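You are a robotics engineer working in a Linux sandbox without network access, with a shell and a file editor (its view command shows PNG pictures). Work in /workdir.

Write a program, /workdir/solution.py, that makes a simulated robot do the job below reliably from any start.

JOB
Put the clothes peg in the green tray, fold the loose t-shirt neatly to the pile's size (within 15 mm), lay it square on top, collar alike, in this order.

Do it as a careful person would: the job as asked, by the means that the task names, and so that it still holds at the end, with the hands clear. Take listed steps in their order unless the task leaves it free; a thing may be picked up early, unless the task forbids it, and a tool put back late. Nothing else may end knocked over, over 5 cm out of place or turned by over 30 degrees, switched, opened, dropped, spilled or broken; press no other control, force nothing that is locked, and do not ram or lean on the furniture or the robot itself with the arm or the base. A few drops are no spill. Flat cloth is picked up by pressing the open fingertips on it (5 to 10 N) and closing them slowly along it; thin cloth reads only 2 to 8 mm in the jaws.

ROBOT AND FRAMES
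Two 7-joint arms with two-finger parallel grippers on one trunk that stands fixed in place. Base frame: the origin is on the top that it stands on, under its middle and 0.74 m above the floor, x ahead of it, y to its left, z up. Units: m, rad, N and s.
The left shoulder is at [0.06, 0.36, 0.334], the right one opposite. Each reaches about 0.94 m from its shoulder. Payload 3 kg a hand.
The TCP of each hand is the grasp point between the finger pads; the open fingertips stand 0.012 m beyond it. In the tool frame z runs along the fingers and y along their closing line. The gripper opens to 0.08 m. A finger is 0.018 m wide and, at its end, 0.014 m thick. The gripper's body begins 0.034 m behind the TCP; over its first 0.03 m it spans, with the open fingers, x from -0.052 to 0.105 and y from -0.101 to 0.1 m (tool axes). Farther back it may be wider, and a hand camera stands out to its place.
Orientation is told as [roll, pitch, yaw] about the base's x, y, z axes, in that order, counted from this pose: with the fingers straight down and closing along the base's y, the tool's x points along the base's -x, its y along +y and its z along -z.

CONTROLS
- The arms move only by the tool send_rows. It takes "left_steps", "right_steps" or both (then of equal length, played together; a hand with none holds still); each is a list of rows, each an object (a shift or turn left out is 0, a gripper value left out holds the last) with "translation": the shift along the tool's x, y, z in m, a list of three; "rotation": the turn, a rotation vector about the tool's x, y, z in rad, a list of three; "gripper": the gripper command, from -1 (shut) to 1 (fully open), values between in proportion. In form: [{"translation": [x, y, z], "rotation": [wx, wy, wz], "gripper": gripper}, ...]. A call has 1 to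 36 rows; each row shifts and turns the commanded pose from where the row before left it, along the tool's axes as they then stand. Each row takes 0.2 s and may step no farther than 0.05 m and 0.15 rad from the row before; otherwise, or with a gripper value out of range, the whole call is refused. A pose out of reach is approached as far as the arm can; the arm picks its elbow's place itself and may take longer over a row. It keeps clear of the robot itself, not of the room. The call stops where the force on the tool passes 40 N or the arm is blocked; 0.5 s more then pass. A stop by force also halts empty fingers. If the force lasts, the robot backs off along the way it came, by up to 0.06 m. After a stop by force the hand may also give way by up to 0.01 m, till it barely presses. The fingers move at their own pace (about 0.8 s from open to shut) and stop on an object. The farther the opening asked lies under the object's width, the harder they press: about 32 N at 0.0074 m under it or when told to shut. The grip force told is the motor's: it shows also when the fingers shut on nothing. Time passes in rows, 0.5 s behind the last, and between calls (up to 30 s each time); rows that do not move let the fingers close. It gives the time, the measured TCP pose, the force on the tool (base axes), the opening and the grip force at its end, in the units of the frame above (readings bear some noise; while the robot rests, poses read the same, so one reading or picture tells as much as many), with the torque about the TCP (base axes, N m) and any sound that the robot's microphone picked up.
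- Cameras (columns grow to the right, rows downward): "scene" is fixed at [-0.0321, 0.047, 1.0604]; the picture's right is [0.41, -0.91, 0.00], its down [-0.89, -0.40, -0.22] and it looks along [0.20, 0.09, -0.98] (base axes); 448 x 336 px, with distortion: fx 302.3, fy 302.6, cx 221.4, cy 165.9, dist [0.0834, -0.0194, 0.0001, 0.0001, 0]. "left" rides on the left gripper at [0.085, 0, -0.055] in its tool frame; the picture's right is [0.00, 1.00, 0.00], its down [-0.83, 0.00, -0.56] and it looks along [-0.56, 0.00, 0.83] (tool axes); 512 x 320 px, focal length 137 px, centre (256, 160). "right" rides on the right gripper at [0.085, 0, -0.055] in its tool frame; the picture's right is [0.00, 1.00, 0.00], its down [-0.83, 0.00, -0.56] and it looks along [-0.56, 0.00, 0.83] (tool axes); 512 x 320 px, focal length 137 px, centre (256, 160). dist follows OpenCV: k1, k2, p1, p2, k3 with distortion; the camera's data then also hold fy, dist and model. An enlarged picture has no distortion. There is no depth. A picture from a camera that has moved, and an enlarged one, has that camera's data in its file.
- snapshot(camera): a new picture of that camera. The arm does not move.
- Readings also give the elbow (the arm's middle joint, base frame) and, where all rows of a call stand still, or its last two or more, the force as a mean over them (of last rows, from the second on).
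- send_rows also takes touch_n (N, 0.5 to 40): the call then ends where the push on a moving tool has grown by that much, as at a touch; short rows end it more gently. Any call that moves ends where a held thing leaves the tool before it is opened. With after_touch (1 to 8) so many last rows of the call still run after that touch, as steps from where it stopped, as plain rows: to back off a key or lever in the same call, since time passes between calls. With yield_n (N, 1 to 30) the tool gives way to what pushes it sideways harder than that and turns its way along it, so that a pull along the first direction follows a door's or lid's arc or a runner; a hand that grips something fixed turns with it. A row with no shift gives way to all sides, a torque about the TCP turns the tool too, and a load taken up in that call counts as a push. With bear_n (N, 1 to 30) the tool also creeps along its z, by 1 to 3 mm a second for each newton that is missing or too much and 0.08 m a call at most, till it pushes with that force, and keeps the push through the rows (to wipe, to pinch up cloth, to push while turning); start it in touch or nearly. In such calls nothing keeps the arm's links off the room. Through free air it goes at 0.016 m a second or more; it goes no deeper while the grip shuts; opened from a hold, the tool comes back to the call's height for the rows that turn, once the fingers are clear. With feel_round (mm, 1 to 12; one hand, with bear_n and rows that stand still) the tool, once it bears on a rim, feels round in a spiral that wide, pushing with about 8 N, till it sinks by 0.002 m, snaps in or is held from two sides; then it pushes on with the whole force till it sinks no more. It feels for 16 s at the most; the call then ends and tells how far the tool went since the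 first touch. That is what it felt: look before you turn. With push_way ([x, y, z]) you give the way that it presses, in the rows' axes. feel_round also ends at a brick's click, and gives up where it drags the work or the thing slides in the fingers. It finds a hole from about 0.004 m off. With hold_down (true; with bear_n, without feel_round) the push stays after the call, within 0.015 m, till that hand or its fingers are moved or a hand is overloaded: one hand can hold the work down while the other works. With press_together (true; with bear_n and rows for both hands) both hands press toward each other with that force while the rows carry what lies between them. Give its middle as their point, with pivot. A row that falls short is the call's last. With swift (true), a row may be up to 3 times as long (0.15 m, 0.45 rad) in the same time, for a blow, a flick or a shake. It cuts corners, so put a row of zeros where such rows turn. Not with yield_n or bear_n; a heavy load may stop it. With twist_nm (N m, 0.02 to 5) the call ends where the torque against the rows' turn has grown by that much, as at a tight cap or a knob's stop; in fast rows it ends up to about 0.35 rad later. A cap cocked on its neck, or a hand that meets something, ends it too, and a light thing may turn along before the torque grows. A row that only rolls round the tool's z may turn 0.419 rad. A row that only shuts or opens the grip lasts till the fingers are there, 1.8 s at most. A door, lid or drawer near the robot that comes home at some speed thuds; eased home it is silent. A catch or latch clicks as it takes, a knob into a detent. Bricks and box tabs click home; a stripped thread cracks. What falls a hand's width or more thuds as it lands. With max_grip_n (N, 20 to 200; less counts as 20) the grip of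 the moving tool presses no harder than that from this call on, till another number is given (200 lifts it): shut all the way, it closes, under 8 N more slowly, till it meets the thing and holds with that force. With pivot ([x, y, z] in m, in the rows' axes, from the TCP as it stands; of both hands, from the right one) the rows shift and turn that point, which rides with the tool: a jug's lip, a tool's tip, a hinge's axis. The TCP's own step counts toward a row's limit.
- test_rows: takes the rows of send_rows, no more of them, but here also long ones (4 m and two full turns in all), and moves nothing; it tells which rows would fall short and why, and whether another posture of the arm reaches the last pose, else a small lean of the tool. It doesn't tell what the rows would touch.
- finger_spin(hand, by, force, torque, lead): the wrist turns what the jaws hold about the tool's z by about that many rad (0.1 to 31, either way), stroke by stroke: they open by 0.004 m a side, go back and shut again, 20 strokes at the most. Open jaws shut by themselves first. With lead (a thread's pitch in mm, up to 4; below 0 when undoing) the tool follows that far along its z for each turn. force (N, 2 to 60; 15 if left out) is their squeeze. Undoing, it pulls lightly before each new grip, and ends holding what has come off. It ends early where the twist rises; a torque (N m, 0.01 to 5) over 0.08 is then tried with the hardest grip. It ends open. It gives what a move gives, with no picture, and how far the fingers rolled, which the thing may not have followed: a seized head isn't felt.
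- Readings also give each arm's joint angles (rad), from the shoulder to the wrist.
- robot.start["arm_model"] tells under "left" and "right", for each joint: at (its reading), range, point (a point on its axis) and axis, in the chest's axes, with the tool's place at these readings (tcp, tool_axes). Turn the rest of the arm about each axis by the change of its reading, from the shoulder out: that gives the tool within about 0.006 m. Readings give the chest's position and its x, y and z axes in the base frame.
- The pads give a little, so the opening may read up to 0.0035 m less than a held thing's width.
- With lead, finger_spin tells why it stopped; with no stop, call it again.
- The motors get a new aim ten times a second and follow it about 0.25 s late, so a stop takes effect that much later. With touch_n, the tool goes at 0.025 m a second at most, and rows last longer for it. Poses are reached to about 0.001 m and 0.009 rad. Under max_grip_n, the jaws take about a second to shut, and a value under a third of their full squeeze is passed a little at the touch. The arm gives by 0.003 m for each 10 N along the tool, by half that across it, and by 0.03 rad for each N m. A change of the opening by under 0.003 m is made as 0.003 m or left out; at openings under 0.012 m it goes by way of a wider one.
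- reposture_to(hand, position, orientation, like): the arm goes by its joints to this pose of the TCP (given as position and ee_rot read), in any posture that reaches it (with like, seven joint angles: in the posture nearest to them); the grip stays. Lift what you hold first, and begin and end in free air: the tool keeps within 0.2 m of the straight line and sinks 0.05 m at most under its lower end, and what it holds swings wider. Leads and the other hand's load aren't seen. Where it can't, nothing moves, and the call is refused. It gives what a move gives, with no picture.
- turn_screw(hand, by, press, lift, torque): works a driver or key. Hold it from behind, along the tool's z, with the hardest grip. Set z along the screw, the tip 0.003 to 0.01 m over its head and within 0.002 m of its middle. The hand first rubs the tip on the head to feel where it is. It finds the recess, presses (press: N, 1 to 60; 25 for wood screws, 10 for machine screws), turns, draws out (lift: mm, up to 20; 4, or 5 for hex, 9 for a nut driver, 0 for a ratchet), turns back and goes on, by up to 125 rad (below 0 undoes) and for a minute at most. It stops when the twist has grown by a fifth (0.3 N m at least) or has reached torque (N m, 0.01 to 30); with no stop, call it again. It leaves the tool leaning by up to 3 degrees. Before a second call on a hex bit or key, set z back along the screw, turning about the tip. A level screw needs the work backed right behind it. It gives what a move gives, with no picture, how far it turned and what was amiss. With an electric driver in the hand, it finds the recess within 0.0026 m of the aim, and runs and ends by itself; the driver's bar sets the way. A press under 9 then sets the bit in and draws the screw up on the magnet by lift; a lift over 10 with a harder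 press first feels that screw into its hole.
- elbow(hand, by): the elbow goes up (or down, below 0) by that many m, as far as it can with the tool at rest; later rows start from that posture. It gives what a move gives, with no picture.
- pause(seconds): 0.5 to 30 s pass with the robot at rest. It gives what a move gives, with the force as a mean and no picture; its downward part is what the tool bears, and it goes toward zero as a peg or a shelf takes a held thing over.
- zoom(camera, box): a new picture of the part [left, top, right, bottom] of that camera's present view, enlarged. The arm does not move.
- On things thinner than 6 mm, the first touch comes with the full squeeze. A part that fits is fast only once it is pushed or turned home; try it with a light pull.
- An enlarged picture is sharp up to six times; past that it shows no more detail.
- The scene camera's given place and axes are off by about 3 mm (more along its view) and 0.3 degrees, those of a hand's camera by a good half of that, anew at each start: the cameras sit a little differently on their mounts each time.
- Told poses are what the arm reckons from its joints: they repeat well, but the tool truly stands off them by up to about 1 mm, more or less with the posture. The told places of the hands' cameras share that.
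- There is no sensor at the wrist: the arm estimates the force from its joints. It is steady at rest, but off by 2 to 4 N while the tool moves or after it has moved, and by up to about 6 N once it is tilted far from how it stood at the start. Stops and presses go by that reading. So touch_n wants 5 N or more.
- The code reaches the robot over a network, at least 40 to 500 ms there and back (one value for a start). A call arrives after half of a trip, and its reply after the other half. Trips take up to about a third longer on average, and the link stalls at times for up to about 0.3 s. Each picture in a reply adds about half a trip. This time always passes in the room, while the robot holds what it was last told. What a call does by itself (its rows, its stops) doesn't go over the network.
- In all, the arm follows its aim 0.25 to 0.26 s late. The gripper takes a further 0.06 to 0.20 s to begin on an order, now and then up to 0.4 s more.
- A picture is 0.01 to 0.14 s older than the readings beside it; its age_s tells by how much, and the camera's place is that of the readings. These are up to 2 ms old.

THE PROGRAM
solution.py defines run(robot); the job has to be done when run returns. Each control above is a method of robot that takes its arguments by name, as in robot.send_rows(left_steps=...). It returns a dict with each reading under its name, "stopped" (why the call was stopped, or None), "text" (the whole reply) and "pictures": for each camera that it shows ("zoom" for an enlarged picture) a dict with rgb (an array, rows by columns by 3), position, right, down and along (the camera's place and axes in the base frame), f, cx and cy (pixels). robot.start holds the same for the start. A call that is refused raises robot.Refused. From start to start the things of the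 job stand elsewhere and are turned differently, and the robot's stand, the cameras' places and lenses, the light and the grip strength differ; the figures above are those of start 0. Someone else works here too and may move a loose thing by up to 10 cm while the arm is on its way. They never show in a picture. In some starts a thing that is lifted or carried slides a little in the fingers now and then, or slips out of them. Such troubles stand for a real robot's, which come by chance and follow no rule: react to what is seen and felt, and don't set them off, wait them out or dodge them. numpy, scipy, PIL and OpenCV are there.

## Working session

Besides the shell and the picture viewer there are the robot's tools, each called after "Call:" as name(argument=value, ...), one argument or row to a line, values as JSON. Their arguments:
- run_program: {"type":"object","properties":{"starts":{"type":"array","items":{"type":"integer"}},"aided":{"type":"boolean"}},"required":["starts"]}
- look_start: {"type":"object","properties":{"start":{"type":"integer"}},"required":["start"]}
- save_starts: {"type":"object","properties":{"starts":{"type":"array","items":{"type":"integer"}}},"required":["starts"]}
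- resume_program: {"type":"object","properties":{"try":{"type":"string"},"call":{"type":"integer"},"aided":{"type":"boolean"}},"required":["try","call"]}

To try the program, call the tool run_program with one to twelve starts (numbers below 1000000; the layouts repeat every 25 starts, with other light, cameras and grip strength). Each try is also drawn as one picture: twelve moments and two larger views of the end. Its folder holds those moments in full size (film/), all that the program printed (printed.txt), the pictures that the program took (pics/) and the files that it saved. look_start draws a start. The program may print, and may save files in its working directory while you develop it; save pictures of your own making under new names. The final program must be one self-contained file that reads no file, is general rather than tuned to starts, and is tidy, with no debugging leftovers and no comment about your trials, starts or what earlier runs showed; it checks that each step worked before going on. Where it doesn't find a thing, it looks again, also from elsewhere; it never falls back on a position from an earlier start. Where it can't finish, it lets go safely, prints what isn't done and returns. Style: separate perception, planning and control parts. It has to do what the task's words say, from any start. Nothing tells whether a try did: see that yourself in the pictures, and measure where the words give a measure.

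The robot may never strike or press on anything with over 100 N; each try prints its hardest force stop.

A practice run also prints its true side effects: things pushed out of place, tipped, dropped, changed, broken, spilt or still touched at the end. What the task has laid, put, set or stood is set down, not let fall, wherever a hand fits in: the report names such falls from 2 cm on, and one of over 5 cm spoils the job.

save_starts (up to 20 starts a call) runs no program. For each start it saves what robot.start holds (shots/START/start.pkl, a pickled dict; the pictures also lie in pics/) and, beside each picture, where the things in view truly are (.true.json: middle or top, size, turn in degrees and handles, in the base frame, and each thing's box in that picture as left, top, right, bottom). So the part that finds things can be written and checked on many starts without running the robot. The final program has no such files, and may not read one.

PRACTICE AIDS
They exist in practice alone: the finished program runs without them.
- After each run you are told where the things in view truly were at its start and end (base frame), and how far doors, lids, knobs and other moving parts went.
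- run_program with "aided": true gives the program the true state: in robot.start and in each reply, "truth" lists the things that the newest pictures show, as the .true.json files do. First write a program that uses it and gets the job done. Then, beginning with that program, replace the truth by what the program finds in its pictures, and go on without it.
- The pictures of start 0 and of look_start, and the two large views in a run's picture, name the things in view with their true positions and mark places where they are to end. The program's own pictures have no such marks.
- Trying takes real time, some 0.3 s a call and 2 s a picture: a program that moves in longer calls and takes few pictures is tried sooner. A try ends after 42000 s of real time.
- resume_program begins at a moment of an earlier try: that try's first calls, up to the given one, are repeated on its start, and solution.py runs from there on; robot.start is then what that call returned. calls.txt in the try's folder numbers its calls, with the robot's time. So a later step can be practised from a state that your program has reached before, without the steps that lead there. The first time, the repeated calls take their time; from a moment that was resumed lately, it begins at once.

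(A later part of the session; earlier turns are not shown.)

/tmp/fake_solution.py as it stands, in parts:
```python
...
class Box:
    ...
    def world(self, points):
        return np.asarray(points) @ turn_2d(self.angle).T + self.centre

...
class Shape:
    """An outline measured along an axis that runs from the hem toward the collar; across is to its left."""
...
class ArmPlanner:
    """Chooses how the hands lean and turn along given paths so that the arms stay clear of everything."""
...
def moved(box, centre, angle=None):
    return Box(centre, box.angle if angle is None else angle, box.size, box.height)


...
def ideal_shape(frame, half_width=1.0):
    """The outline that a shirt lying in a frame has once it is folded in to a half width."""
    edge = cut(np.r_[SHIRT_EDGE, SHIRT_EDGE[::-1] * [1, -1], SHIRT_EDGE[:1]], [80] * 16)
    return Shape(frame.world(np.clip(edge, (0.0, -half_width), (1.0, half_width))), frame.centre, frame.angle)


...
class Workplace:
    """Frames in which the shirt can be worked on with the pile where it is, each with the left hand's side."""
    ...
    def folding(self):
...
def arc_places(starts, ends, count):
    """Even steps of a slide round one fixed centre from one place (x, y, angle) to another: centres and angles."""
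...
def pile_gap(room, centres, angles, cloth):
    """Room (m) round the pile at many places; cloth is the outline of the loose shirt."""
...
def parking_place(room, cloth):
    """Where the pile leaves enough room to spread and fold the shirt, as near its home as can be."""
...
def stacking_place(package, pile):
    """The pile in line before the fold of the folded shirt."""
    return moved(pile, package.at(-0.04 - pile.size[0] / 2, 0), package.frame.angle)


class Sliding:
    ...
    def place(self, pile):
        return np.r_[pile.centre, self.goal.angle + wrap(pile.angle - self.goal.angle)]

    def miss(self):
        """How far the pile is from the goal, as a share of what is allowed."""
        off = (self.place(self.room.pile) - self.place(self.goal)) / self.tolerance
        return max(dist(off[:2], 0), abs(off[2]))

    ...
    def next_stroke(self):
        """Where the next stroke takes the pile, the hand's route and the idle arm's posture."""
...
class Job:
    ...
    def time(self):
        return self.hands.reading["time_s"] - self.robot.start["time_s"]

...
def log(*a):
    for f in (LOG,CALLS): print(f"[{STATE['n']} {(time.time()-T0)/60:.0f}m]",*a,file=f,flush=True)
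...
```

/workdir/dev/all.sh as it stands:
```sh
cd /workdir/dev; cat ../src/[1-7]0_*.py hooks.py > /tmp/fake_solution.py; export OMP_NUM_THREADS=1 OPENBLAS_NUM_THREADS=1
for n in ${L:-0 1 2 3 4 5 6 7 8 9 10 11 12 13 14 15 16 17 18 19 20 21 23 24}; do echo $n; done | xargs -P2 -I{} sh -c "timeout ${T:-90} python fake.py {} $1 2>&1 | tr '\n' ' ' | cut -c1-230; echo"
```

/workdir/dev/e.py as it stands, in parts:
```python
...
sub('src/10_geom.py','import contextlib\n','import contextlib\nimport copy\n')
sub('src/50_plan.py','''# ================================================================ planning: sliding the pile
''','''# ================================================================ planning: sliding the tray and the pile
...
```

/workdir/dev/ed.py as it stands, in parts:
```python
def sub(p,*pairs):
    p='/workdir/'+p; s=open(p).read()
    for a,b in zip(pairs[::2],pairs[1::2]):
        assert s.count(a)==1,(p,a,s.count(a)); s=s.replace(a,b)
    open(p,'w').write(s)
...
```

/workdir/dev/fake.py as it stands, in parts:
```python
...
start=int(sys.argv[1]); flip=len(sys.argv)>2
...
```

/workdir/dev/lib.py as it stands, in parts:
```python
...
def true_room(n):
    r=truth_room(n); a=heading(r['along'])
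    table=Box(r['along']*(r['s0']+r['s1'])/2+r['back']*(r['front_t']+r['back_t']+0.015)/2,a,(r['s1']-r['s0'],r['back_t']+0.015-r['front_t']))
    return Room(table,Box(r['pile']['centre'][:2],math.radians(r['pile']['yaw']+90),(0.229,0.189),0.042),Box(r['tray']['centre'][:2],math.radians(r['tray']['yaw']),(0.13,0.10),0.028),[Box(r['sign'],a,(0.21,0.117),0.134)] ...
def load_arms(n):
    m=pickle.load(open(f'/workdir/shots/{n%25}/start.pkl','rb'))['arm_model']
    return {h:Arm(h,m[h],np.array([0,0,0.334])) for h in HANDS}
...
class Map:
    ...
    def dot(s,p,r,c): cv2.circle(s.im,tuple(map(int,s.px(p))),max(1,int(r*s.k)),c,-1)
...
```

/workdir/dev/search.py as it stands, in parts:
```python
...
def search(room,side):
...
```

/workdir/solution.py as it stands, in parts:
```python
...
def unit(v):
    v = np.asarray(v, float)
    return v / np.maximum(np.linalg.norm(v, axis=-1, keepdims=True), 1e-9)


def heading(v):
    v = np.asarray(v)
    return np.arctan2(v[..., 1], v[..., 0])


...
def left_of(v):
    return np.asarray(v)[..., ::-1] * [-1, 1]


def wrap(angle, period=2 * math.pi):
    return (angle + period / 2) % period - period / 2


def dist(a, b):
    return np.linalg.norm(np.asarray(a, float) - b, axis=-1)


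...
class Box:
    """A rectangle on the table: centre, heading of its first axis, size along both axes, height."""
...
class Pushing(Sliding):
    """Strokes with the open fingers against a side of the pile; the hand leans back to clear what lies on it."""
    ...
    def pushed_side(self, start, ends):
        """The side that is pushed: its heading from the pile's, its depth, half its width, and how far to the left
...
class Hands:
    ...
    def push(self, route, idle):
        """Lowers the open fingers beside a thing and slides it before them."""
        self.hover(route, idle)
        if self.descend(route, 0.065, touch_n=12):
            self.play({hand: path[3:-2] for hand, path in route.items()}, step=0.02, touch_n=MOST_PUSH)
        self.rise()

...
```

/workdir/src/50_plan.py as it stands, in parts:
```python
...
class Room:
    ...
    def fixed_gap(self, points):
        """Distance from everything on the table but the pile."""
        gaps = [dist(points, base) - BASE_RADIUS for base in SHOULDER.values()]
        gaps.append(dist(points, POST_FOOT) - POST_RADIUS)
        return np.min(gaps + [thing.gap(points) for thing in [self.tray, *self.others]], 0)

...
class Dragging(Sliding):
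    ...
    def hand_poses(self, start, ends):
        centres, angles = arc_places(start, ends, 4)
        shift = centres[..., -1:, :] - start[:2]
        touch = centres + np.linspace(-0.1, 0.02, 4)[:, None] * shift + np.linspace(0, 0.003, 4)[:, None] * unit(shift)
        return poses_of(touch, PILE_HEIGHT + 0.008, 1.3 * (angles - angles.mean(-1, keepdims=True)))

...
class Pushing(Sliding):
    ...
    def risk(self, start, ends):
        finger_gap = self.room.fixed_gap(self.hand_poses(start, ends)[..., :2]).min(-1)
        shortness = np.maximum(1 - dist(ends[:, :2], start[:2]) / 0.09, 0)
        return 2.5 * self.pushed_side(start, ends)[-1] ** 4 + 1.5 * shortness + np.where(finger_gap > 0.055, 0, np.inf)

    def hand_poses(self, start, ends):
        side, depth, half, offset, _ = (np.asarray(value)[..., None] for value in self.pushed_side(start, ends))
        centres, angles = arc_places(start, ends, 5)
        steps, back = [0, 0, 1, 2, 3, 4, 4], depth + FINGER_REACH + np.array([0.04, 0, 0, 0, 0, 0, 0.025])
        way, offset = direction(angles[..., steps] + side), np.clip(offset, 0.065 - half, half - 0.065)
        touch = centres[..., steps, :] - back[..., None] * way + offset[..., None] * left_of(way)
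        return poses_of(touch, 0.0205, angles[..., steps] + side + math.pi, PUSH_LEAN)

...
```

```bash
cd /workdir; cat src/[1-7]0_*.py | cmp - solution.py; cd dev; export OMP_NUM_THREADS=1; cat > pm.py <<'E'
from lib import *
import re
class R: pile=Box((0,0),0,(.229,.189))
P=Pushing.__new__(Pushing); P.room=R
for d in sorted(sum([glob.glob(f'/workdir/runs/{r}_start*') for r in '064 065 066 067 070'.split()],[])):
    if not os.path.exists(d+'/log.txt'): continue
    at=goal=None; push='070' in d
    for l in open(d+'/log.txt'):
        if 'stack_fault' in l: push=True
        if '< take_off_pile' in l and '070' not in d: push=False
        m=re.search(r'see_pile Box\(\[\s*(\S+)\s+(\S+?)\s*\],(-?\d+)',l)
        if m:
            new=np.array([float(m[1]),float(m[2]),math.radians(float(m[3]))])
            if goal is not None and push and at is not None:
                s=at.copy(); s[2]=goal[2]+wrap(s[2]-goal[2]); sh=goal[:2]-s[:2]; own=wrap(heading(sh)-s[2]-(goal[2]-s[2])/2); q=round(own/(math.pi/2))
                print(d[-12:],'len %3.0f turn %3.0f side %2d slant %5.2f strain %.2f | miss along %3.0f across %3.0f turn %3.0f'%(1000*dist(sh,0),math.degrees(goal[2]-s[2]),q,own-q*math.pi/2,P.pushed_side(s,goal[None])[-1][0],1000*(new-goal)[:2]@unit(sh),1000*(new-goal)[:2]@left_of(unit(sh)),math.degrees(wrap(new[2]-goal[2]))))
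            at,goal=new,None
        m=re.search(r'\] way .*?(\[\[.*\]\])',l)
        if m: goal=np.array(eval(m[1])[0])/[1000,1000,57.3]
E
python pm.py
```

```text
064_start301 len 127 turn -17 side  1 slant  0.11 strain 0.39 | miss along   2 across  -5 turn  -1
064_start301 len 290 turn  16 side -2 slant  0.02 strain 0.23 | miss along  14 across   3 turn  -5
064_start301 len 235 turn -28 side -2 slant  0.17 strain 0.35 | miss along   4 across -23 turn   3
064_start301 len 110 turn -20 side  0 slant  0.02 strain 0.66 | miss along  -9 across   2 turn   3
064_start302 len 125 turn -20 side  1 slant -0.29 strain 0.59 | miss along   1 across  26 turn   6
064_start302 len 205 turn -54 side -1 slant -0.35 strain 0.82 | miss along  -0 across  51 turn   2
064_start302 len 107 turn  -6 side  1 slant  0.13 strain 0.26 | miss along   4 across  -1 turn   7
064_start302 len 123 turn  -8 side -1 slant -0.31 strain 0.61 | miss along -12 across  25 turn   2
064_start302 len  96 turn  12 side -1 slant -0.11 strain 0.36 | miss along  -7 across   8 turn   3
064_start302 len  90 turn -17 side  1 slant  0.29 strain 0.57 | miss along  -1 across -10 turn   6
064_start302 len 176 turn -35 side -2 slant  0.10 strain 0.61 | miss along  12 across   4 turn  17
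064_start302 len 123 turn -16 side  0 slant  0.21 strain 0.43 | miss along  -5 across  -3 turn   7
064_start302 len 165 turn -34 side  1 slant -0.12 strain 0.60 | miss along   5 across  30 turn   9
064_start302 len 211 turn -34 side -1 slant -0.13 strain 0.47 | miss along  -2 across  20 turn   4
064_start305 len 287 turn -52 side -1 slant -0.27 strain 0.59 | miss along   6 across  58 turn  -3
064_start305 len 206 turn   7 side -1 slant -0.23 strain 0.47 | miss along -18 across  40 turn  -2
064_start305 len  91 turn   9 side  1 slant  0.34 strain 0.68 | miss along  -0 across -23 turn   2
064_start305 len  86 turn  -2 side  1 slant  0.24 strain 0.47 | miss along   0 across -18 turn   2
064_start305 len  98 turn  -2 side -1 slant -0.30 strain 0.61 | miss along -11 across  25 turn  -3
064_start305 len  87 turn   3 side  1 slant  0.22 strain 0.44 | miss along   0 across -17 turn   1
064_start305 len  97 turn  -1 side -1 slant -0.30 strain 0.60 | miss along  -9 across  20 turn  -3
064_start307 len 228 turn -43 side -2 slant  0.19 strain 0.55 | miss along  13 across  -8 turn  14
064_start307 len 137 turn -35 side  1 slant -0.35 strain 0.81 | miss along  -1 across  43 turn   8
064_start307 len 149 turn -40 side -1 slant  0.26 strain 0.78 | miss along -16 across -19 turn   1
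064_start307 len 109 turn  -0 side  1 slant -0.03 strain 0.06 | miss along  -2 across   8 turn   5
064_start307 len 113 turn -11 side -1 slant  0.27 strain 0.54 | miss along -10 across -24 turn   1
064_start307 len  34 turn  -1 side  0 slant -0.22 strain 0.44 | miss along  -6 across  10 turn   5
064_start309 len 201 turn -43 side -2 slant  0.23 strain 0.62 | miss along   4 across -12 turn  14
064_start309 len 173 turn -36 side  1 slant -0.36 strain 0.73 | miss along   1 across  60 turn   7
064_start309 len 180 turn -34 side -1 slant  0.19 strain 0.55 | miss along -21 across -25 turn   1
064_start309 len  33 turn  -1 side  0 slant -0.22 strain 0.44 | miss along  -2 across   8 turn   3
064_start310 len 230 turn -47 side -2 slant  0.20 strain 0.60 | miss along   6 across  -0 turn  14
064_start310 len 175 turn -50 side  1 slant -0.33 strain 0.84 | miss along   6 across  57 turn   5
064_start310 len 200 turn -25 side -1 slant  0.35 strain 0.71 | miss along -30 across -51 turn  -2
064_start310 len 105 turn  32 side  1 slant -0.19 strain 0.88 | miss along -12 across  14 turn   3
064_start310 len 120 turn -33 side -1 slant  0.43 strain 0.85 | miss along -23 across -32 turn  -1
064_start310 len  46 turn  -4 side  0 slant  0.00 strain 0.32 | miss along  -0 across   1 turn   2
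064_start311 len 248 turn -47 side -2 slant  0.09 strain 0.58 | miss along  12 across   9 turn  16
064_start311 len 229 turn -51 side  1 slant -0.35 strain 0.75 | miss along   3 across  80 turn   7
064_start311 len 232 turn -30 side -1 slant  0.34 strain 0.68 | miss along -44 across -60 turn  -7
064_start311 len 118 turn  11 side  1 slant -0.74 strain 1.48 | miss along   6 across  -0 turn  -1
064_start317 len  98 turn -12 side  1 slant  0.20 strain 0.39 | miss along  -1 across -10 turn   3
064_start317 len 211 turn -54 side -1 slant -0.41 strain 0.87 | miss along   1 across  58 turn  -1
064_start317 len 166 turn  10 side  1 slant  0.16 strain 0.32 | miss along  -1 across -25 turn   2
064_start317 len 175 turn -16 side -1 slant -0.31 strain 0.63 | miss along -10 across  39 turn  -2
064_start317 len  98 turn -10 side -1 slant -0.21 strain 0.41 | miss along  -4 across  15 turn  -1
064_start317 len  98 turn  13 side  1 slant  0.27 strain 0.55 | miss along  -4 across -16 turn   2
064_start317 len  96 turn   5 side -1 slant -0.18 strain 0.36 | miss along  -4 across  16 turn  -2
064_start317 len  95 turn  -5 side  1 slant  0.29 strain 0.59 | miss along -10 across -24 turn   2
064_start317 len  91 turn   5 side -1 slant -0.20 strain 0.39 | miss along  -4 across  16 turn  -3
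064_start317 len  95 turn  -4 side  1 slant  0.30 strain 0.60 | miss along -10 across -23 turn   2
064_start317 len  90 turn   5 side -1 slant -0.19 strain 0.38 | miss along  -4 across  15 turn  -2
064_start317 len  95 turn  -5 side  1 slant  0.28 strain 0.56 | miss along  -9 across -18 turn   3
064_start318 len 204 turn -53 side -2 slant  0.31 strain 0.76 | miss along -20 across -31 turn   4
064_start318 len 155 turn -36 side -1 slant -0.20 strain 0.68 | miss along   1 across  15 turn   1
064_start318 len 115 turn -30 side  1 slant  0.41 strain 0.83 | miss along -16 across -19 turn   6
064_start318 len 154 turn -38 side -2 slant  0.33 strain 0.72 | miss along  -3 across -17 turn   9
064_start318 len 142 turn -33 side  0 slant  0.35 strain 0.70 | miss along -12 across -25 turn   9
064_start318 len  96 turn -10 side  1 slant  0.41 strain 0.82 | miss along -16 across -29 turn   2
064_start318 len 216 turn -42 side -1 slant -0.20 strain 0.56 | miss along   4 across  34 turn  -1
064_start318 len 132 turn   9 side  1 slant  0.13 strain 0.27 | miss along   0 across -11 turn   4
064_start318 len 136 turn -12 side -1 slant -0.25 strain 0.50 | miss along  -6 across  24 turn  -1
064_start318 len  84 turn  -9 side  1 slant  0.21 strain 0.43 | miss along  -4 across -15 turn   3
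064_start318 len  89 turn   7 side -1 slant -0.29 strain 0.57 | miss along  -9 across  22 turn  -1
064_start318 len  85 turn  -9 side  1 slant  0.20 strain 0.40 | miss along  -2 across  -8 turn   4
064_start318 len  88 turn   6 side -1 slant -0.21 strain 0.43 | miss along  -4 across  17 turn  -1
064_start322 len 233 turn -34 side -2 slant  0.10 strain 0.43 | miss along   5 across   4 turn  10
064_start322 len 137 turn -32 side  1 slant -0.30 strain 0.72 | miss along  -4 across  37 turn   2
064_start322 len 135 turn -30 side -1 slant  0.09 strain 0.65 | miss along  -1 across -15 turn  -2
064_start323 len 130 turn -19 side  1 slant -0.04 strain 0.43 | miss along   6 across  11 turn   2
064_start323 len 276 turn -46 side -2 slant  0.40 strain 0.80 | miss along -44 across -40 turn  -3
064_start323 len 103 turn   5 side -2 slant  0.26 strain 0.58 | miss along  -6 across -10 turn -10
064_start323 len 123 turn  23 side  0 slant -0.17 strain 0.55 | miss along -74 across  -1 turn -21
064_start323 len 112 turn  23 side  0 slant -0.06 strain 0.69 | miss along -52 across  -5 turn -18
064_start323 len  92 turn   5 side -2 slant  0.32 strain 0.69 | miss along  -6 across -11 turn  -7
064_start323 len  79 turn   3 side  0 slant -0.29 strain 0.59 | miss along   1 across  16 turn   0
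064_start323 len  95 turn -19 side  1 slant  0.02 strain 0.58 | miss along  -1 across   5 turn   5
064_start323 len 100 turn  -2 side  2 slant -0.07 strain 0.18 | miss along  -3 across   2 turn   1
064_start323 len 195 turn -43 side -2 slant  0.32 strain 0.65 | miss along -20 across -26 turn   3
064_start323 len  70 turn  -0 side -2 slant  0.28 strain 0.56 | miss along  -4 across  -2 turn  -5
064_start323 len  79 turn   2 side  0 slant -0.18 strain 0.37 | miss along   6 across   3 turn   1
064_start324 len 142 turn   7 side -2 slant  0.04 strain 0.25 | miss along  -1 across  -4 turn  -9
064_start324 len 177 turn -21 side -2 slant  0.35 strain 0.70 | miss along -18 across -39 turn   6
064_start324 len  60 turn   2 side -2 slant  0.31 strain 0.62 | miss along  -4 across -16 turn  -5
064_start324 len 220 turn  39 side  0 slant -0.09 strain 0.53 | miss along -163 across  -7 turn 140
064_start324 len  42 turn -175 side  1 slant  0.11 strain 12.21 | miss along  -2 across   2 turn   1
064_start324 len 203 turn  34 side  0 slant -0.12 strain 0.49 | miss along -138 across  -9 turn -27
064_start324 len  84 turn  -7 side -2 slant  0.15 strain 0.30 | miss along  -5 across  -6 turn   4
064_start324 len 217 turn  30 side  0 slant -0.13 strain 0.40 | miss along -124 across  -7 turn -20
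064_start324 len 124 turn  20 side  0 slant -0.16 strain 0.47 | miss along -94 across  -0 turn -17
064_start324 len  87 turn -25 side -2 slant  0.46 strain 0.93 | miss along  -5 across  -3 turn   2
067_start403 len 234 turn -51 side -2 slant  0.26 strain 0.63 | miss along  -7 across -20 turn   5
067_start403 len 166 turn -36 side  1 slant -0.31 strain 0.69 | miss along  -6 across  35 turn   5
067_start403 len 136 turn -18 side  0 slant  0.14 strain 0.39 | miss along  -4 across  -2 turn   3
067_start403 len 143 turn -14 side -1 slant -0.28 strain 0.55 | miss along  -4 across  30 turn  -1
067_start403 len  39 turn   1 side  2 slant -0.17 strain 0.33 | miss along   3 across   7 turn   2
067_start404 len  94 turn -19 side  1 slant -0.15 strain 0.59 | miss along   8 across  18 turn   6
067_start404 len 272 turn -16 side  2 slant -0.04 strain 0.28 | miss along   6 across  20 turn   4
067_start404 len 289 turn -40 side -2 slant  0.13 strain 0.40 | miss along   1 across -12 turn  13
067_start404 len 120 turn -28 side  0 slant  0.11 strain 0.71 | miss along   1 across  -5 turn  10
067_start404 len 107 turn -18 side -2 slant  0.13 strain 0.49 | miss along   6 across   0 turn   5
067_start404 len 103 turn  -2 side  0 slant  0.21 strain 0.42 | miss along  -2 across -16 turn   4
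067_start404 len  96 turn -10 side  1 slant -0.06 strain 0.30 | miss along   1 across  14 turn   7
067_start404 len 236 turn -17 side  2 slant -0.14 strain 0.49 | miss along   4 across  43 turn   3
067_start404 len 286 turn -47 side  2 slant -0.12 strain 0.80 | miss along   6 across  10 turn  18
067_start404 len 103 turn  -7 side  0 slant -0.19 strain 0.54 | miss along  -1 across  17 turn   5
067_start404 len 120 turn -17 side -2 slant  0.27 strain 0.55 | miss along  -1 across -16 turn  11
067_start404 len 113 turn -26 side  0 slant  0.04 strain 0.81 | miss along   3 across   3 turn  10
067_start404 len 100 turn -18 side -2 slant  0.15 strain 0.53 | miss along   8 across   5 turn   7
067_start404 len 104 turn  -4 side  0 slant  0.24 strain 0.47 | miss along  -5 across  -8 turn   2
067_start406 len 195 turn -45 side -2 slant  0.28 strain 0.67 | miss along -12 across -26 turn   3
067_start406 len 126 turn -30 side  1 slant -0.08 strain 0.69 | miss along   4 across  10 turn   3
067_start406 len 117 turn -20 side  0 slant -0.03 strain 0.69 | miss along  -2 across   7 turn   5
067_start408 len 234 turn -35 side -2 slant  0.01 strain 0.55 | miss along  11 across   4 turn  14
067_start408 len 131 turn -32 side  1 slant -0.39 strain 0.83 | miss along  -3 across  44 turn   5
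067_start408 len 125 turn -32 side -1 slant  0.07 strain 0.74 | miss along  -7 across  -9 turn   0
067_start413 len 246 turn -47 side -2 slant  0.24 strain 0.56 | miss along  -9 across -20 turn  11
067_start413 len 114 turn -18 side  1 slant -0.16 strain 0.46 | miss along   4 across  24 turn   7
067_start413 len 141 turn -30 side -1 slant -0.11 strain 0.62 | miss along  -1 across   6 turn   3
067_start414 len 228 turn -40 side -2 slant  0.15 strain 0.51 | miss along   3 across  -9 turn  15
067_start414 len 127 turn -29 side  1 slant -0.19 strain 0.66 | miss along   9 across  27 turn   7
067_start414 len 136 turn -34 side -1 slant -0.09 strain 0.72 | miss along  -9 across   5 turn   2
067_start415 len 105 turn  -6 side  1 slant  0.06 strain 0.17 | miss along  15 across  -3 turn   5
067_start415 len 252 turn -14 side  2 slant -0.04 strain 0.26 | miss along   6 across  21 turn   2
067_start415 len 222 turn -52 side -2 slant  0.22 strain 0.68 | miss along   4 across  -9 turn  14
067_start415 len 103 turn   4 side  0 slant -0.00 strain 0.14 | miss along  -1 across  -1 turn   3
067_start415 len  95 turn -21 side -2 slant  0.16 strain 0.64 | miss along   6 across  -4 turn  10
067_start415 len 102 turn   8 side  0 slant  0.07 strain 0.40 | miss along   1 across  -6 turn   1
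067_start415 len  96 turn -19 side -2 slant  0.12 strain 0.57 | miss along   6 across  -0 turn   5
067_start421 len 107 turn -15 side  0 slant  0.01 strain 0.52 | miss along   0 across   8 turn   5
067_start421 len 159 turn -31 side -2 slant  0.10 strain 0.59 | miss along   4 across  -4 turn  10
067_start421 len 195 turn -43 side -2 slant  0.09 strain 0.70 | miss along   5 across  -3 turn  12
067_start421 len 255 turn   6 side  0 slant -0.08 strain 0.16 | miss along  -3 across   7 turn  -1
067_start421 len 167 turn -30 side -2 slant  0.18 strain 0.52 | miss along   3 across  -9 turn  11
067_start421 len 296 turn -20 side -1 slant -0.37 strain 0.73 | miss along -25 across  83 turn   3
067_start421 len  87 turn  -3 side -2 slant  0.08 strain 0.15 | miss along   6 across  -3 turn   2
070_start516 len 211 turn -55 side -2 slant  0.17 strain 0.76 | miss along  10 across  -3 turn  17
070_start516 len 216 turn -52 side  1 slant -0.35 strain 0.78 | miss along  15 across  79 turn   6
070_start516 len 200 turn -30 side -1 slant  0.19 strain 0.44 | miss along -21 across -34 turn   1
070_start516 len 141 turn  12 side  1 slant -0.09 strain 0.25 | miss along   2 across  15 turn   5
070_start516 len 169 turn -13 side  0 slant -0.11 strain 0.45 | miss along  -5 across  20 turn   4
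070_start516 len 177 turn -18 side -1 slant -0.10 strain 0.30 | miss along   0 across  17 turn   1
```

```bash
cd /workdir/dev; export OMP_NUM_THREADS=1; python pm.py > /tmp/pm.txt; cat > pr.py <<'E'
import re,numpy as np
np.set_printoptions(precision=3,suppress=True)
A=np.array([[float(x) for x in re.findall(r'-?\d+\.?\d*',l[12:])] for l in open('/tmp/pm.txt')]); A=A[(A[:,4]<1)&(A[:,5]>-50)]
L,T,S,SL,_,MA,MC,MT=A.T; T,MT=np.radians(T),np.radians(MT)
for name,k in (('long sides',np.abs(S)==1),('fold end',S==0),('collar end',np.abs(S)==2)):
    print(name,k.sum())
    for yn,y,X in (('across',MC,np.c_[L*SL,L*T,L]),('turn',MT,np.c_[T,L*SL/1000,L/1000]),('along',MA,np.c_[L*SL*SL,L*SL*T,L*0+1])):
        c=np.linalg.lstsq(X[k],y[k],rcond=None)[0]; print('  ',yn,c,'sd',y[k].std().round(3),'->',(y[k]-X[k]@c).std().round(3))
E
python pr.py; cat slv.py | cut -c1-250 | head -30
```

```text
long sides 71
   across [-0.756 -0.014  0.012] sd 30.019 -> 6.112
   turn [-0.028 -0.1    0.145] sd 0.057 -> 0.059
   along [-0.87   0.385  0.728] sd 9.788 -> 4.731
fold end 20
   across [-0.622 -0.123  0.006] sd 10.605 -> 3.905
   turn [-0.227  0.145  0.225] sd 0.052 -> 0.035
   along [-0.29   0.172 -0.987] sd 4.011 -> 3.37
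collar end 43
   across [-0.51  -0.014  0.034] sd 15.257 -> 7.204
   turn [-0.397 -2.209 -0.107] sd 0.129 -> 0.068
   along [-1.348 -0.121  7.998] sd 10.666 -> 5.216
# upper part of the shirt in its own frame at flat / fold1 / fold2: python3 slv.py run start:n_flat ...
from lib import *
run=sys.argv[1]; rows=[]
for a in sys.argv[2:]:
    s,n=a.split(':'); LL=[(L,f) for L,f in looks_of(f'/workdir/runs/{run}_start{s}') if L['n']>=int(n)][:3]; T=[]
    for i,(L,f) in enumerate(LL):
        p=loadpic(f)
        if i==0: c=find_cloth(p,L['spot'],room_of(L),L['z']); fr=spread_shape(c,c.hem()).frame
        w=(0.26,0.2,0.12)[i]; o=(0,-0.06,0)[i]
        A,C=np.meshgrid(np.arange(0.45,0.2,-0.001),np.arange(w+o,-w+o,-0.001)[:int(2000*w)],indexing='ij'); P=fr.world(np.stack([A,C],-1)); P=np.concatenate([P,np.full(A.shape+(1,),0.01)],-1)-p['position']
        u=p['cx']+p['f']*(P@p['right'])/(P@p['along']); v=p['cy']+p['f']*(P@p['down'])/(P@p['along'])
        im=cv2.remap(p['rgb'][...,::-1].copy(),u.astype('f4'),v.astype('f4'),cv2.INTER_CUBIC); cv2.putText(im,f"{s}:{L['n']} {L['truth']['top_z'] if L['truth'] else ''}",(2,12),0,0.45,(0,0,0),1); T.append(im)
    rows.append(np.hstack(T))
cv2.imwrite('/tmp/t.png',np.vstack(rows))
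```

```bash
cd /workdir/dev; export OMP_NUM_THREADS=1; cat > ps0.py <<'E'
from lib import *
out={}
for n in map(int,sys.argv[2:]):
    room=true_room(n); pl=ArmPlanner(load_arms(n),room)
    if n==24: room.tray=moved(room.tray,(0.606,-0.468))
    room.pile=parking_place(room,np.array([[0.2,0.0]])); fr,side=Workplace(pl).folding[0]
    pk=Shape(ideal_shape(fr,0.09).outline,fr.world([0.19,0]),fr.angle+math.pi); b=stacking_place(pk,room.pile); out[n]=(b.centre,b.angle)
pickle.dump(out,open(sys.argv[1],'wb'))
E
(python ps0.py /tmp/ps_a.pkl 0 1 2 3 4 5 6 7 8 9 10 11 12 &  python ps0.py /tmp/ps_b.pkl 13 14 15 16 17 18 19 20 21 22 23 24; wait) 2>&1 | tail -3
cat > ps.py <<'E'
from lib import *
S={**pickle.load(open('/tmp/ps_a.pkl','rb')),**pickle.load(open('/tmp/ps_b.pkl','rb'))}
exec(open(sys.argv[1]).read()); W=float(sys.argv[2]); rng=np.random.default_rng(1); res=[]; t0=time.time()
def outcome(s,e):
    sh=e[:2]-s[:2]; T=e[2]-s[2]; L=dist(sh,0); own=wrap(heading(sh)-s[2]-T/2); q=round(own/(math.pi/2)); sl=own-q*math.pi/2; k=abs(q); n=rng.normal(size=3)*(0.3+L/0.2*0.8)
    ac=L*np.dot([(-.62,-.12,.006),(-.756,-.014,.012),(-.51,-.014,.034)][k],(sl,T,1))+0.006*n[0]
    tu=np.dot([(-.227,.145,.225),(-.028,-.1,.145),(-.397,-2.2,-.107)][k],(T,L*sl,L))+0.055*n[1]
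    al=np.dot([(-.29,.17,-.001),(-.87,.385,.0007),(-1.35,-.12,.008)][k],(L*sl*sl,L*sl*T,1))+0.004*n[2]
    return e+np.r_[al*unit(sh)+ac*left_of(unit(sh)),tu]
for n in sorted(S):
    row=[]
    for rep in range(3):
        room=true_room(n); pl=ArmPlanner(load_arms(n),room)
        if n==24: room.tray=moved(room.tray,(0.606,-0.468))
        room.pile=moved(room.pile,S[n][0]+rng.normal(0,.008,2),S[n][1]+rng.normal(0,.05)); P=Pushing(pl,room.pile_home,(0.024,0.24)); g=1; st=0; tot=0
        for k in range(15):
            if P.miss()<1: break
            try: e,_,_=P.next_stroke()
            except NoRoom: st=1; break
            s=P.place(room.pile); o=outcome(s,aimed(P,s,P.place(e))); tot+=dist(o[:2],s[:2]); g=min(g,pile_gap(room,*arc_places(s,o[None],7),np.empty((0,2))).min()); room.pile=moved(room.pile,o[:2],o[2])
        res.append((k,st,g,tot)); row.append(f"{k}{'!'*st}/{1000*g:.0f}")
    print(f'{n}:',*row,end=' | ')
R=np.array(res); print('\n',sys.argv[1:],'mean strokes',R[:,0].mean().round(2),'>=9:',(R[:,0]>=9).sum(),'noway',R[:,1].sum(),'gap<-10mm',(R[:,2]<-.01).sum(),'worst',R[:,2].min().round(3),'len',R[:,3].mean().round(2),'cpu',round(time.time()-t0))
E
cat > v1.py <<'E'
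_r=Pushing.risk
def risk(s,start,ends):
    sh=ends[:,:2]-start[:2]; sl=wrap(heading(sh)-(start[2]+ends[:,2])/2,math.pi/2)
    return _r(s,start,ends)+W*np.abs(sl)*dist(sh,0)
Pushing.risk=risk
aimed=lambda P,s,e:e
E
(timeout 400 python ps.py v1.py 0 > /tmp/o0 & timeout 400 python ps.py v1.py 60 > /tmp/o1; wait); cat /tmp/o0 /tmp/o1
```

```text
0: 6/14 4/17 4/-25 | 1: 4/-9 4/-1 6/11 | 2: 5/39 6/-0 4/36 | 3: 4/-50 6/18 5/0 | 4: 4/0 6/-1 4/-4 | 5: 7/11 9/20 9/15 | 6: 4/22 5/36 5/6 | 7: 4/44 5/3 3/12 | 8: 3/6 3/-10 3/3 | 9: 4/9 4/13 6/8 | 10: 6/-15 4/36 4/-12 | 11: 4/-34 4/-28 4/-28 | 12: 6/-19 6/10 5/-19 | 13: 5/20 5/64 3/16 | 14: 3/13 3/28 3/8 | 15: 7/27 3/13 5/27 | 16: 9/-31 4/27 5/1 | 17: 4/-9 4/-13 10/16 | 18: 4/18 6/40 6/23 | 19: 3/22 3/15 3/10 | 20: 4/-3 5/-21 4/37 | 21: 6/69 7/60 6/73 | 22: 3/18 4/11 3/5 | 23: 5/12 6/10 5/10 | 24: 3/0 9/-1 1!/3 | 
 ['v1.py', '0'] mean strokes 4.77 >=9: 5 noway 1.0 gap<-10mm 13 worst -0.05 len 0.72 cpu 122
0: 6/27 6/8 4/26 | 1: 6/2 4/-6 4/-10 | 2: 5/5 5/3 5/18 | 3: 4/7 6/31 5/25 | 4: 4/5 6/2 4/20 | 5: 5/12 5/17 4/5 | 6: 4/7 4/12 4/14 | 7: 4/50 3/10 4/46 | 8: 3/23 3/12 3/17 | 9: 3/54 3/45 3/54 | 10: 5/23 4/33 5/5 | 11: 4/21 4/23 4/26 | 12: 3/22 3/17 4/29 | 13: 4/39 4/37 4/41 | 14: 3/64 6/28 3/27 | 15: 9/21 5/-8 5/6 | 16: 5/54 5/36 6/16 | 17: 4/32 4/47 5/54 | 18: 8/17 4/9 6/11 | 19: 5/5 3/3 3/57 | 20: 4/10 6/23 5/27 | 21: 7/-6 9/-3 7/46 | 22: 3/1 3/13 3/-2 | 23: 5/18 7/27 5/12 | 24: 3/9 3/9 3/9 | 
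 ['v1.py', '60'] mean strokes 4.52 >=9: 2 noway 0.0 gap<-10mm 1 worst -0.01 len 0.67 cpu 124
```

```bash
cd /workdir/dev; export OMP_NUM_THREADS=1; python - <<'E'
from ed import sub
sub('src/50_plan.py','''        finger_gap = self.room.fixed_gap(self.hand_poses(start, ends)[..., :2]).min(-1)
        shortness = np.maximum(1 - dist(ends[:, :2], start[:2]) / 0.09, 0)
        return 2.5 * self.pushed_side(start, ends)[-1] ** 4 + 1.5 * shortness + np.where(finger_gap > 0.055, 0, np.inf)
''','''        """A slanting stroke goes astray, as the fingers slip along the side that they push."""
        shift = ends[:, :2] - start[:2]
        sideways = dist(shift, 0) * np.abs(wrap(heading(shift) - (start[2] + ends[:, 2]) / 2, math.pi / 2))
        shortness = np.maximum(1 - dist(shift, 0) / 0.09, 0)
        risk = 2.5 * self.pushed_side(start, ends)[-1] ** 4 + 1.5 * shortness + 60 * sideways
        return np.where(self.room.fixed_gap(self.hand_poses(start, ends)[..., :2]).min(-1) > 0.055, risk, np.inf)
''')
E
cd ..; cat src/[1-7]0_*.py > solution.py; cp src/*.py old/src_071/; awk 'length>120' solution.py; cd dev; L="3 21" T=500 sh all.sh; cd ..; cat src/[1-7]0_*.py | cmp - solution.py; tail -9 solution.py
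```

```text
21 calls 257 cpu 43 pile off 0.007 8 tray 0.018 shirt [-0.002  0.   ] [0.232 0.179] peg True 

Setback after 0 s: there is no room for the arms to make a move. Setback after 0 s: the fingers got no hold of the shirt. Setback after 0 s: the fingers got no hold of the shirt. 3 calls 395 cpu 178 pile off 0.006 3 tray 0.016 shi



def run(robot):
    job = Job(robot)
    try:
        job.do()
    except Trouble as trouble:
        print(f"Not done: {', '.join(job.undone)} ({trouble}).")
    job.finish()
```

```bash
cd /workdir/dev; grep -n "chdir\|makedirs" fake.py | cut -c1-160; f=$(ls -t $(find /tmp -maxdepth 3 -name log.txt -path '*start3*' -newer /workdir/old/src_071/50_plan.py) | head -1); echo $f; grep -v "shear\|choose \[\|see_pile\|shut" $f | cut -c1-135 | grep -B4 -A2 '\] !\|set_down' | head -48
```

```text
4:os.makedirs(f'/tmp/fake/999_start{start}',exist_ok=True); os.chdir(f'/tmp/fake/999_start{start}')
/tmp/fake/999_start3/log.txt
[138 2m] cloth Cloth([0.353 0.106],area 0.141,print False,whole True) hem ([0.105 0.044],[ 0.344 -0.156])
[138 2m] flat? False Shape(Box([ 0.224 -0.058],52,[0. 0.])) neck [ 0.417 -0.   ] sides [0.158 0.157 0.225 0.158 0.158 0.225]
[138 2m] > spread_by  (Corner([0.231 0.339],1.7),Corner([0.602 0.054],2.0))
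[138 2m] choose FAILED [-0.025, -0.026, -0.025, -0.026, -0.031, -0.025, -0.031, -0.029, -0.025, -0.025, -0.025, -0.025]
[138 2m] ! spread_by there is no room for the arms to make a move
[138 2m] > set_down  [0.38 0.13]
[143 2m] cloth Cloth([0.353 0.106],area 0.141,print False,whole True) hem ([0.104 0.044],[ 0.341 -0.157])
[143 2m] > lay_by_hem  ([0.104 0.044],[ 0.341 -0.157]) False
[156 2m] ! lay_by_hem the fingers got no hold of the shirt
[156 2m] > set_down  [0.38 0.13]
[164 2m] cloth Cloth([ 0.229 -0.193],area 0.009,print False,whole False) hem None
[168 2m] cloth Cloth([ 0.081 -0.268],area 0.104,print True,whole False) hem ([-0.134 -0.291],[ 0.057 -0.487])
[172 2m] cloth Cloth([ 0.075 -0.284],area 0.122,print True,whole True) hem None
[172 2m] > hang_and_spread  Cloth([ 0.075 -0.284],area 0.122,print True,whole True) 2
[185 2m] ! hang_and_spread the fingers got no hold of the shirt
[185 2m] > set_down  [0.38 0.13]
[192 2m] cloth Cloth([ 0.075 -0.282],area 0.122,print True,whole True) hem None
[192 2m] > hang_and_spread  Cloth([ 0.075 -0.282],area 0.122,print True,whole True) 3
--
[375 3m] way 1 0.0s ['left'] [[569, 266, 126]]
[383 3m] < return_pile True
[386 3m] < stack_fault 0.007
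[386 3m] < fold_and_stack True
[386 3m] > set_down  [0.36 0.13]
[388 3m] > return_pile 
[388 3m] < return_pile Truefind: ‘/tmp/bash_tool_c4a7acce-8bf7-4484-a230-4d38975aeb08’: Permission denied
find: ‘/tmp/line_io_timeout_responses/own’: Permission denied
```

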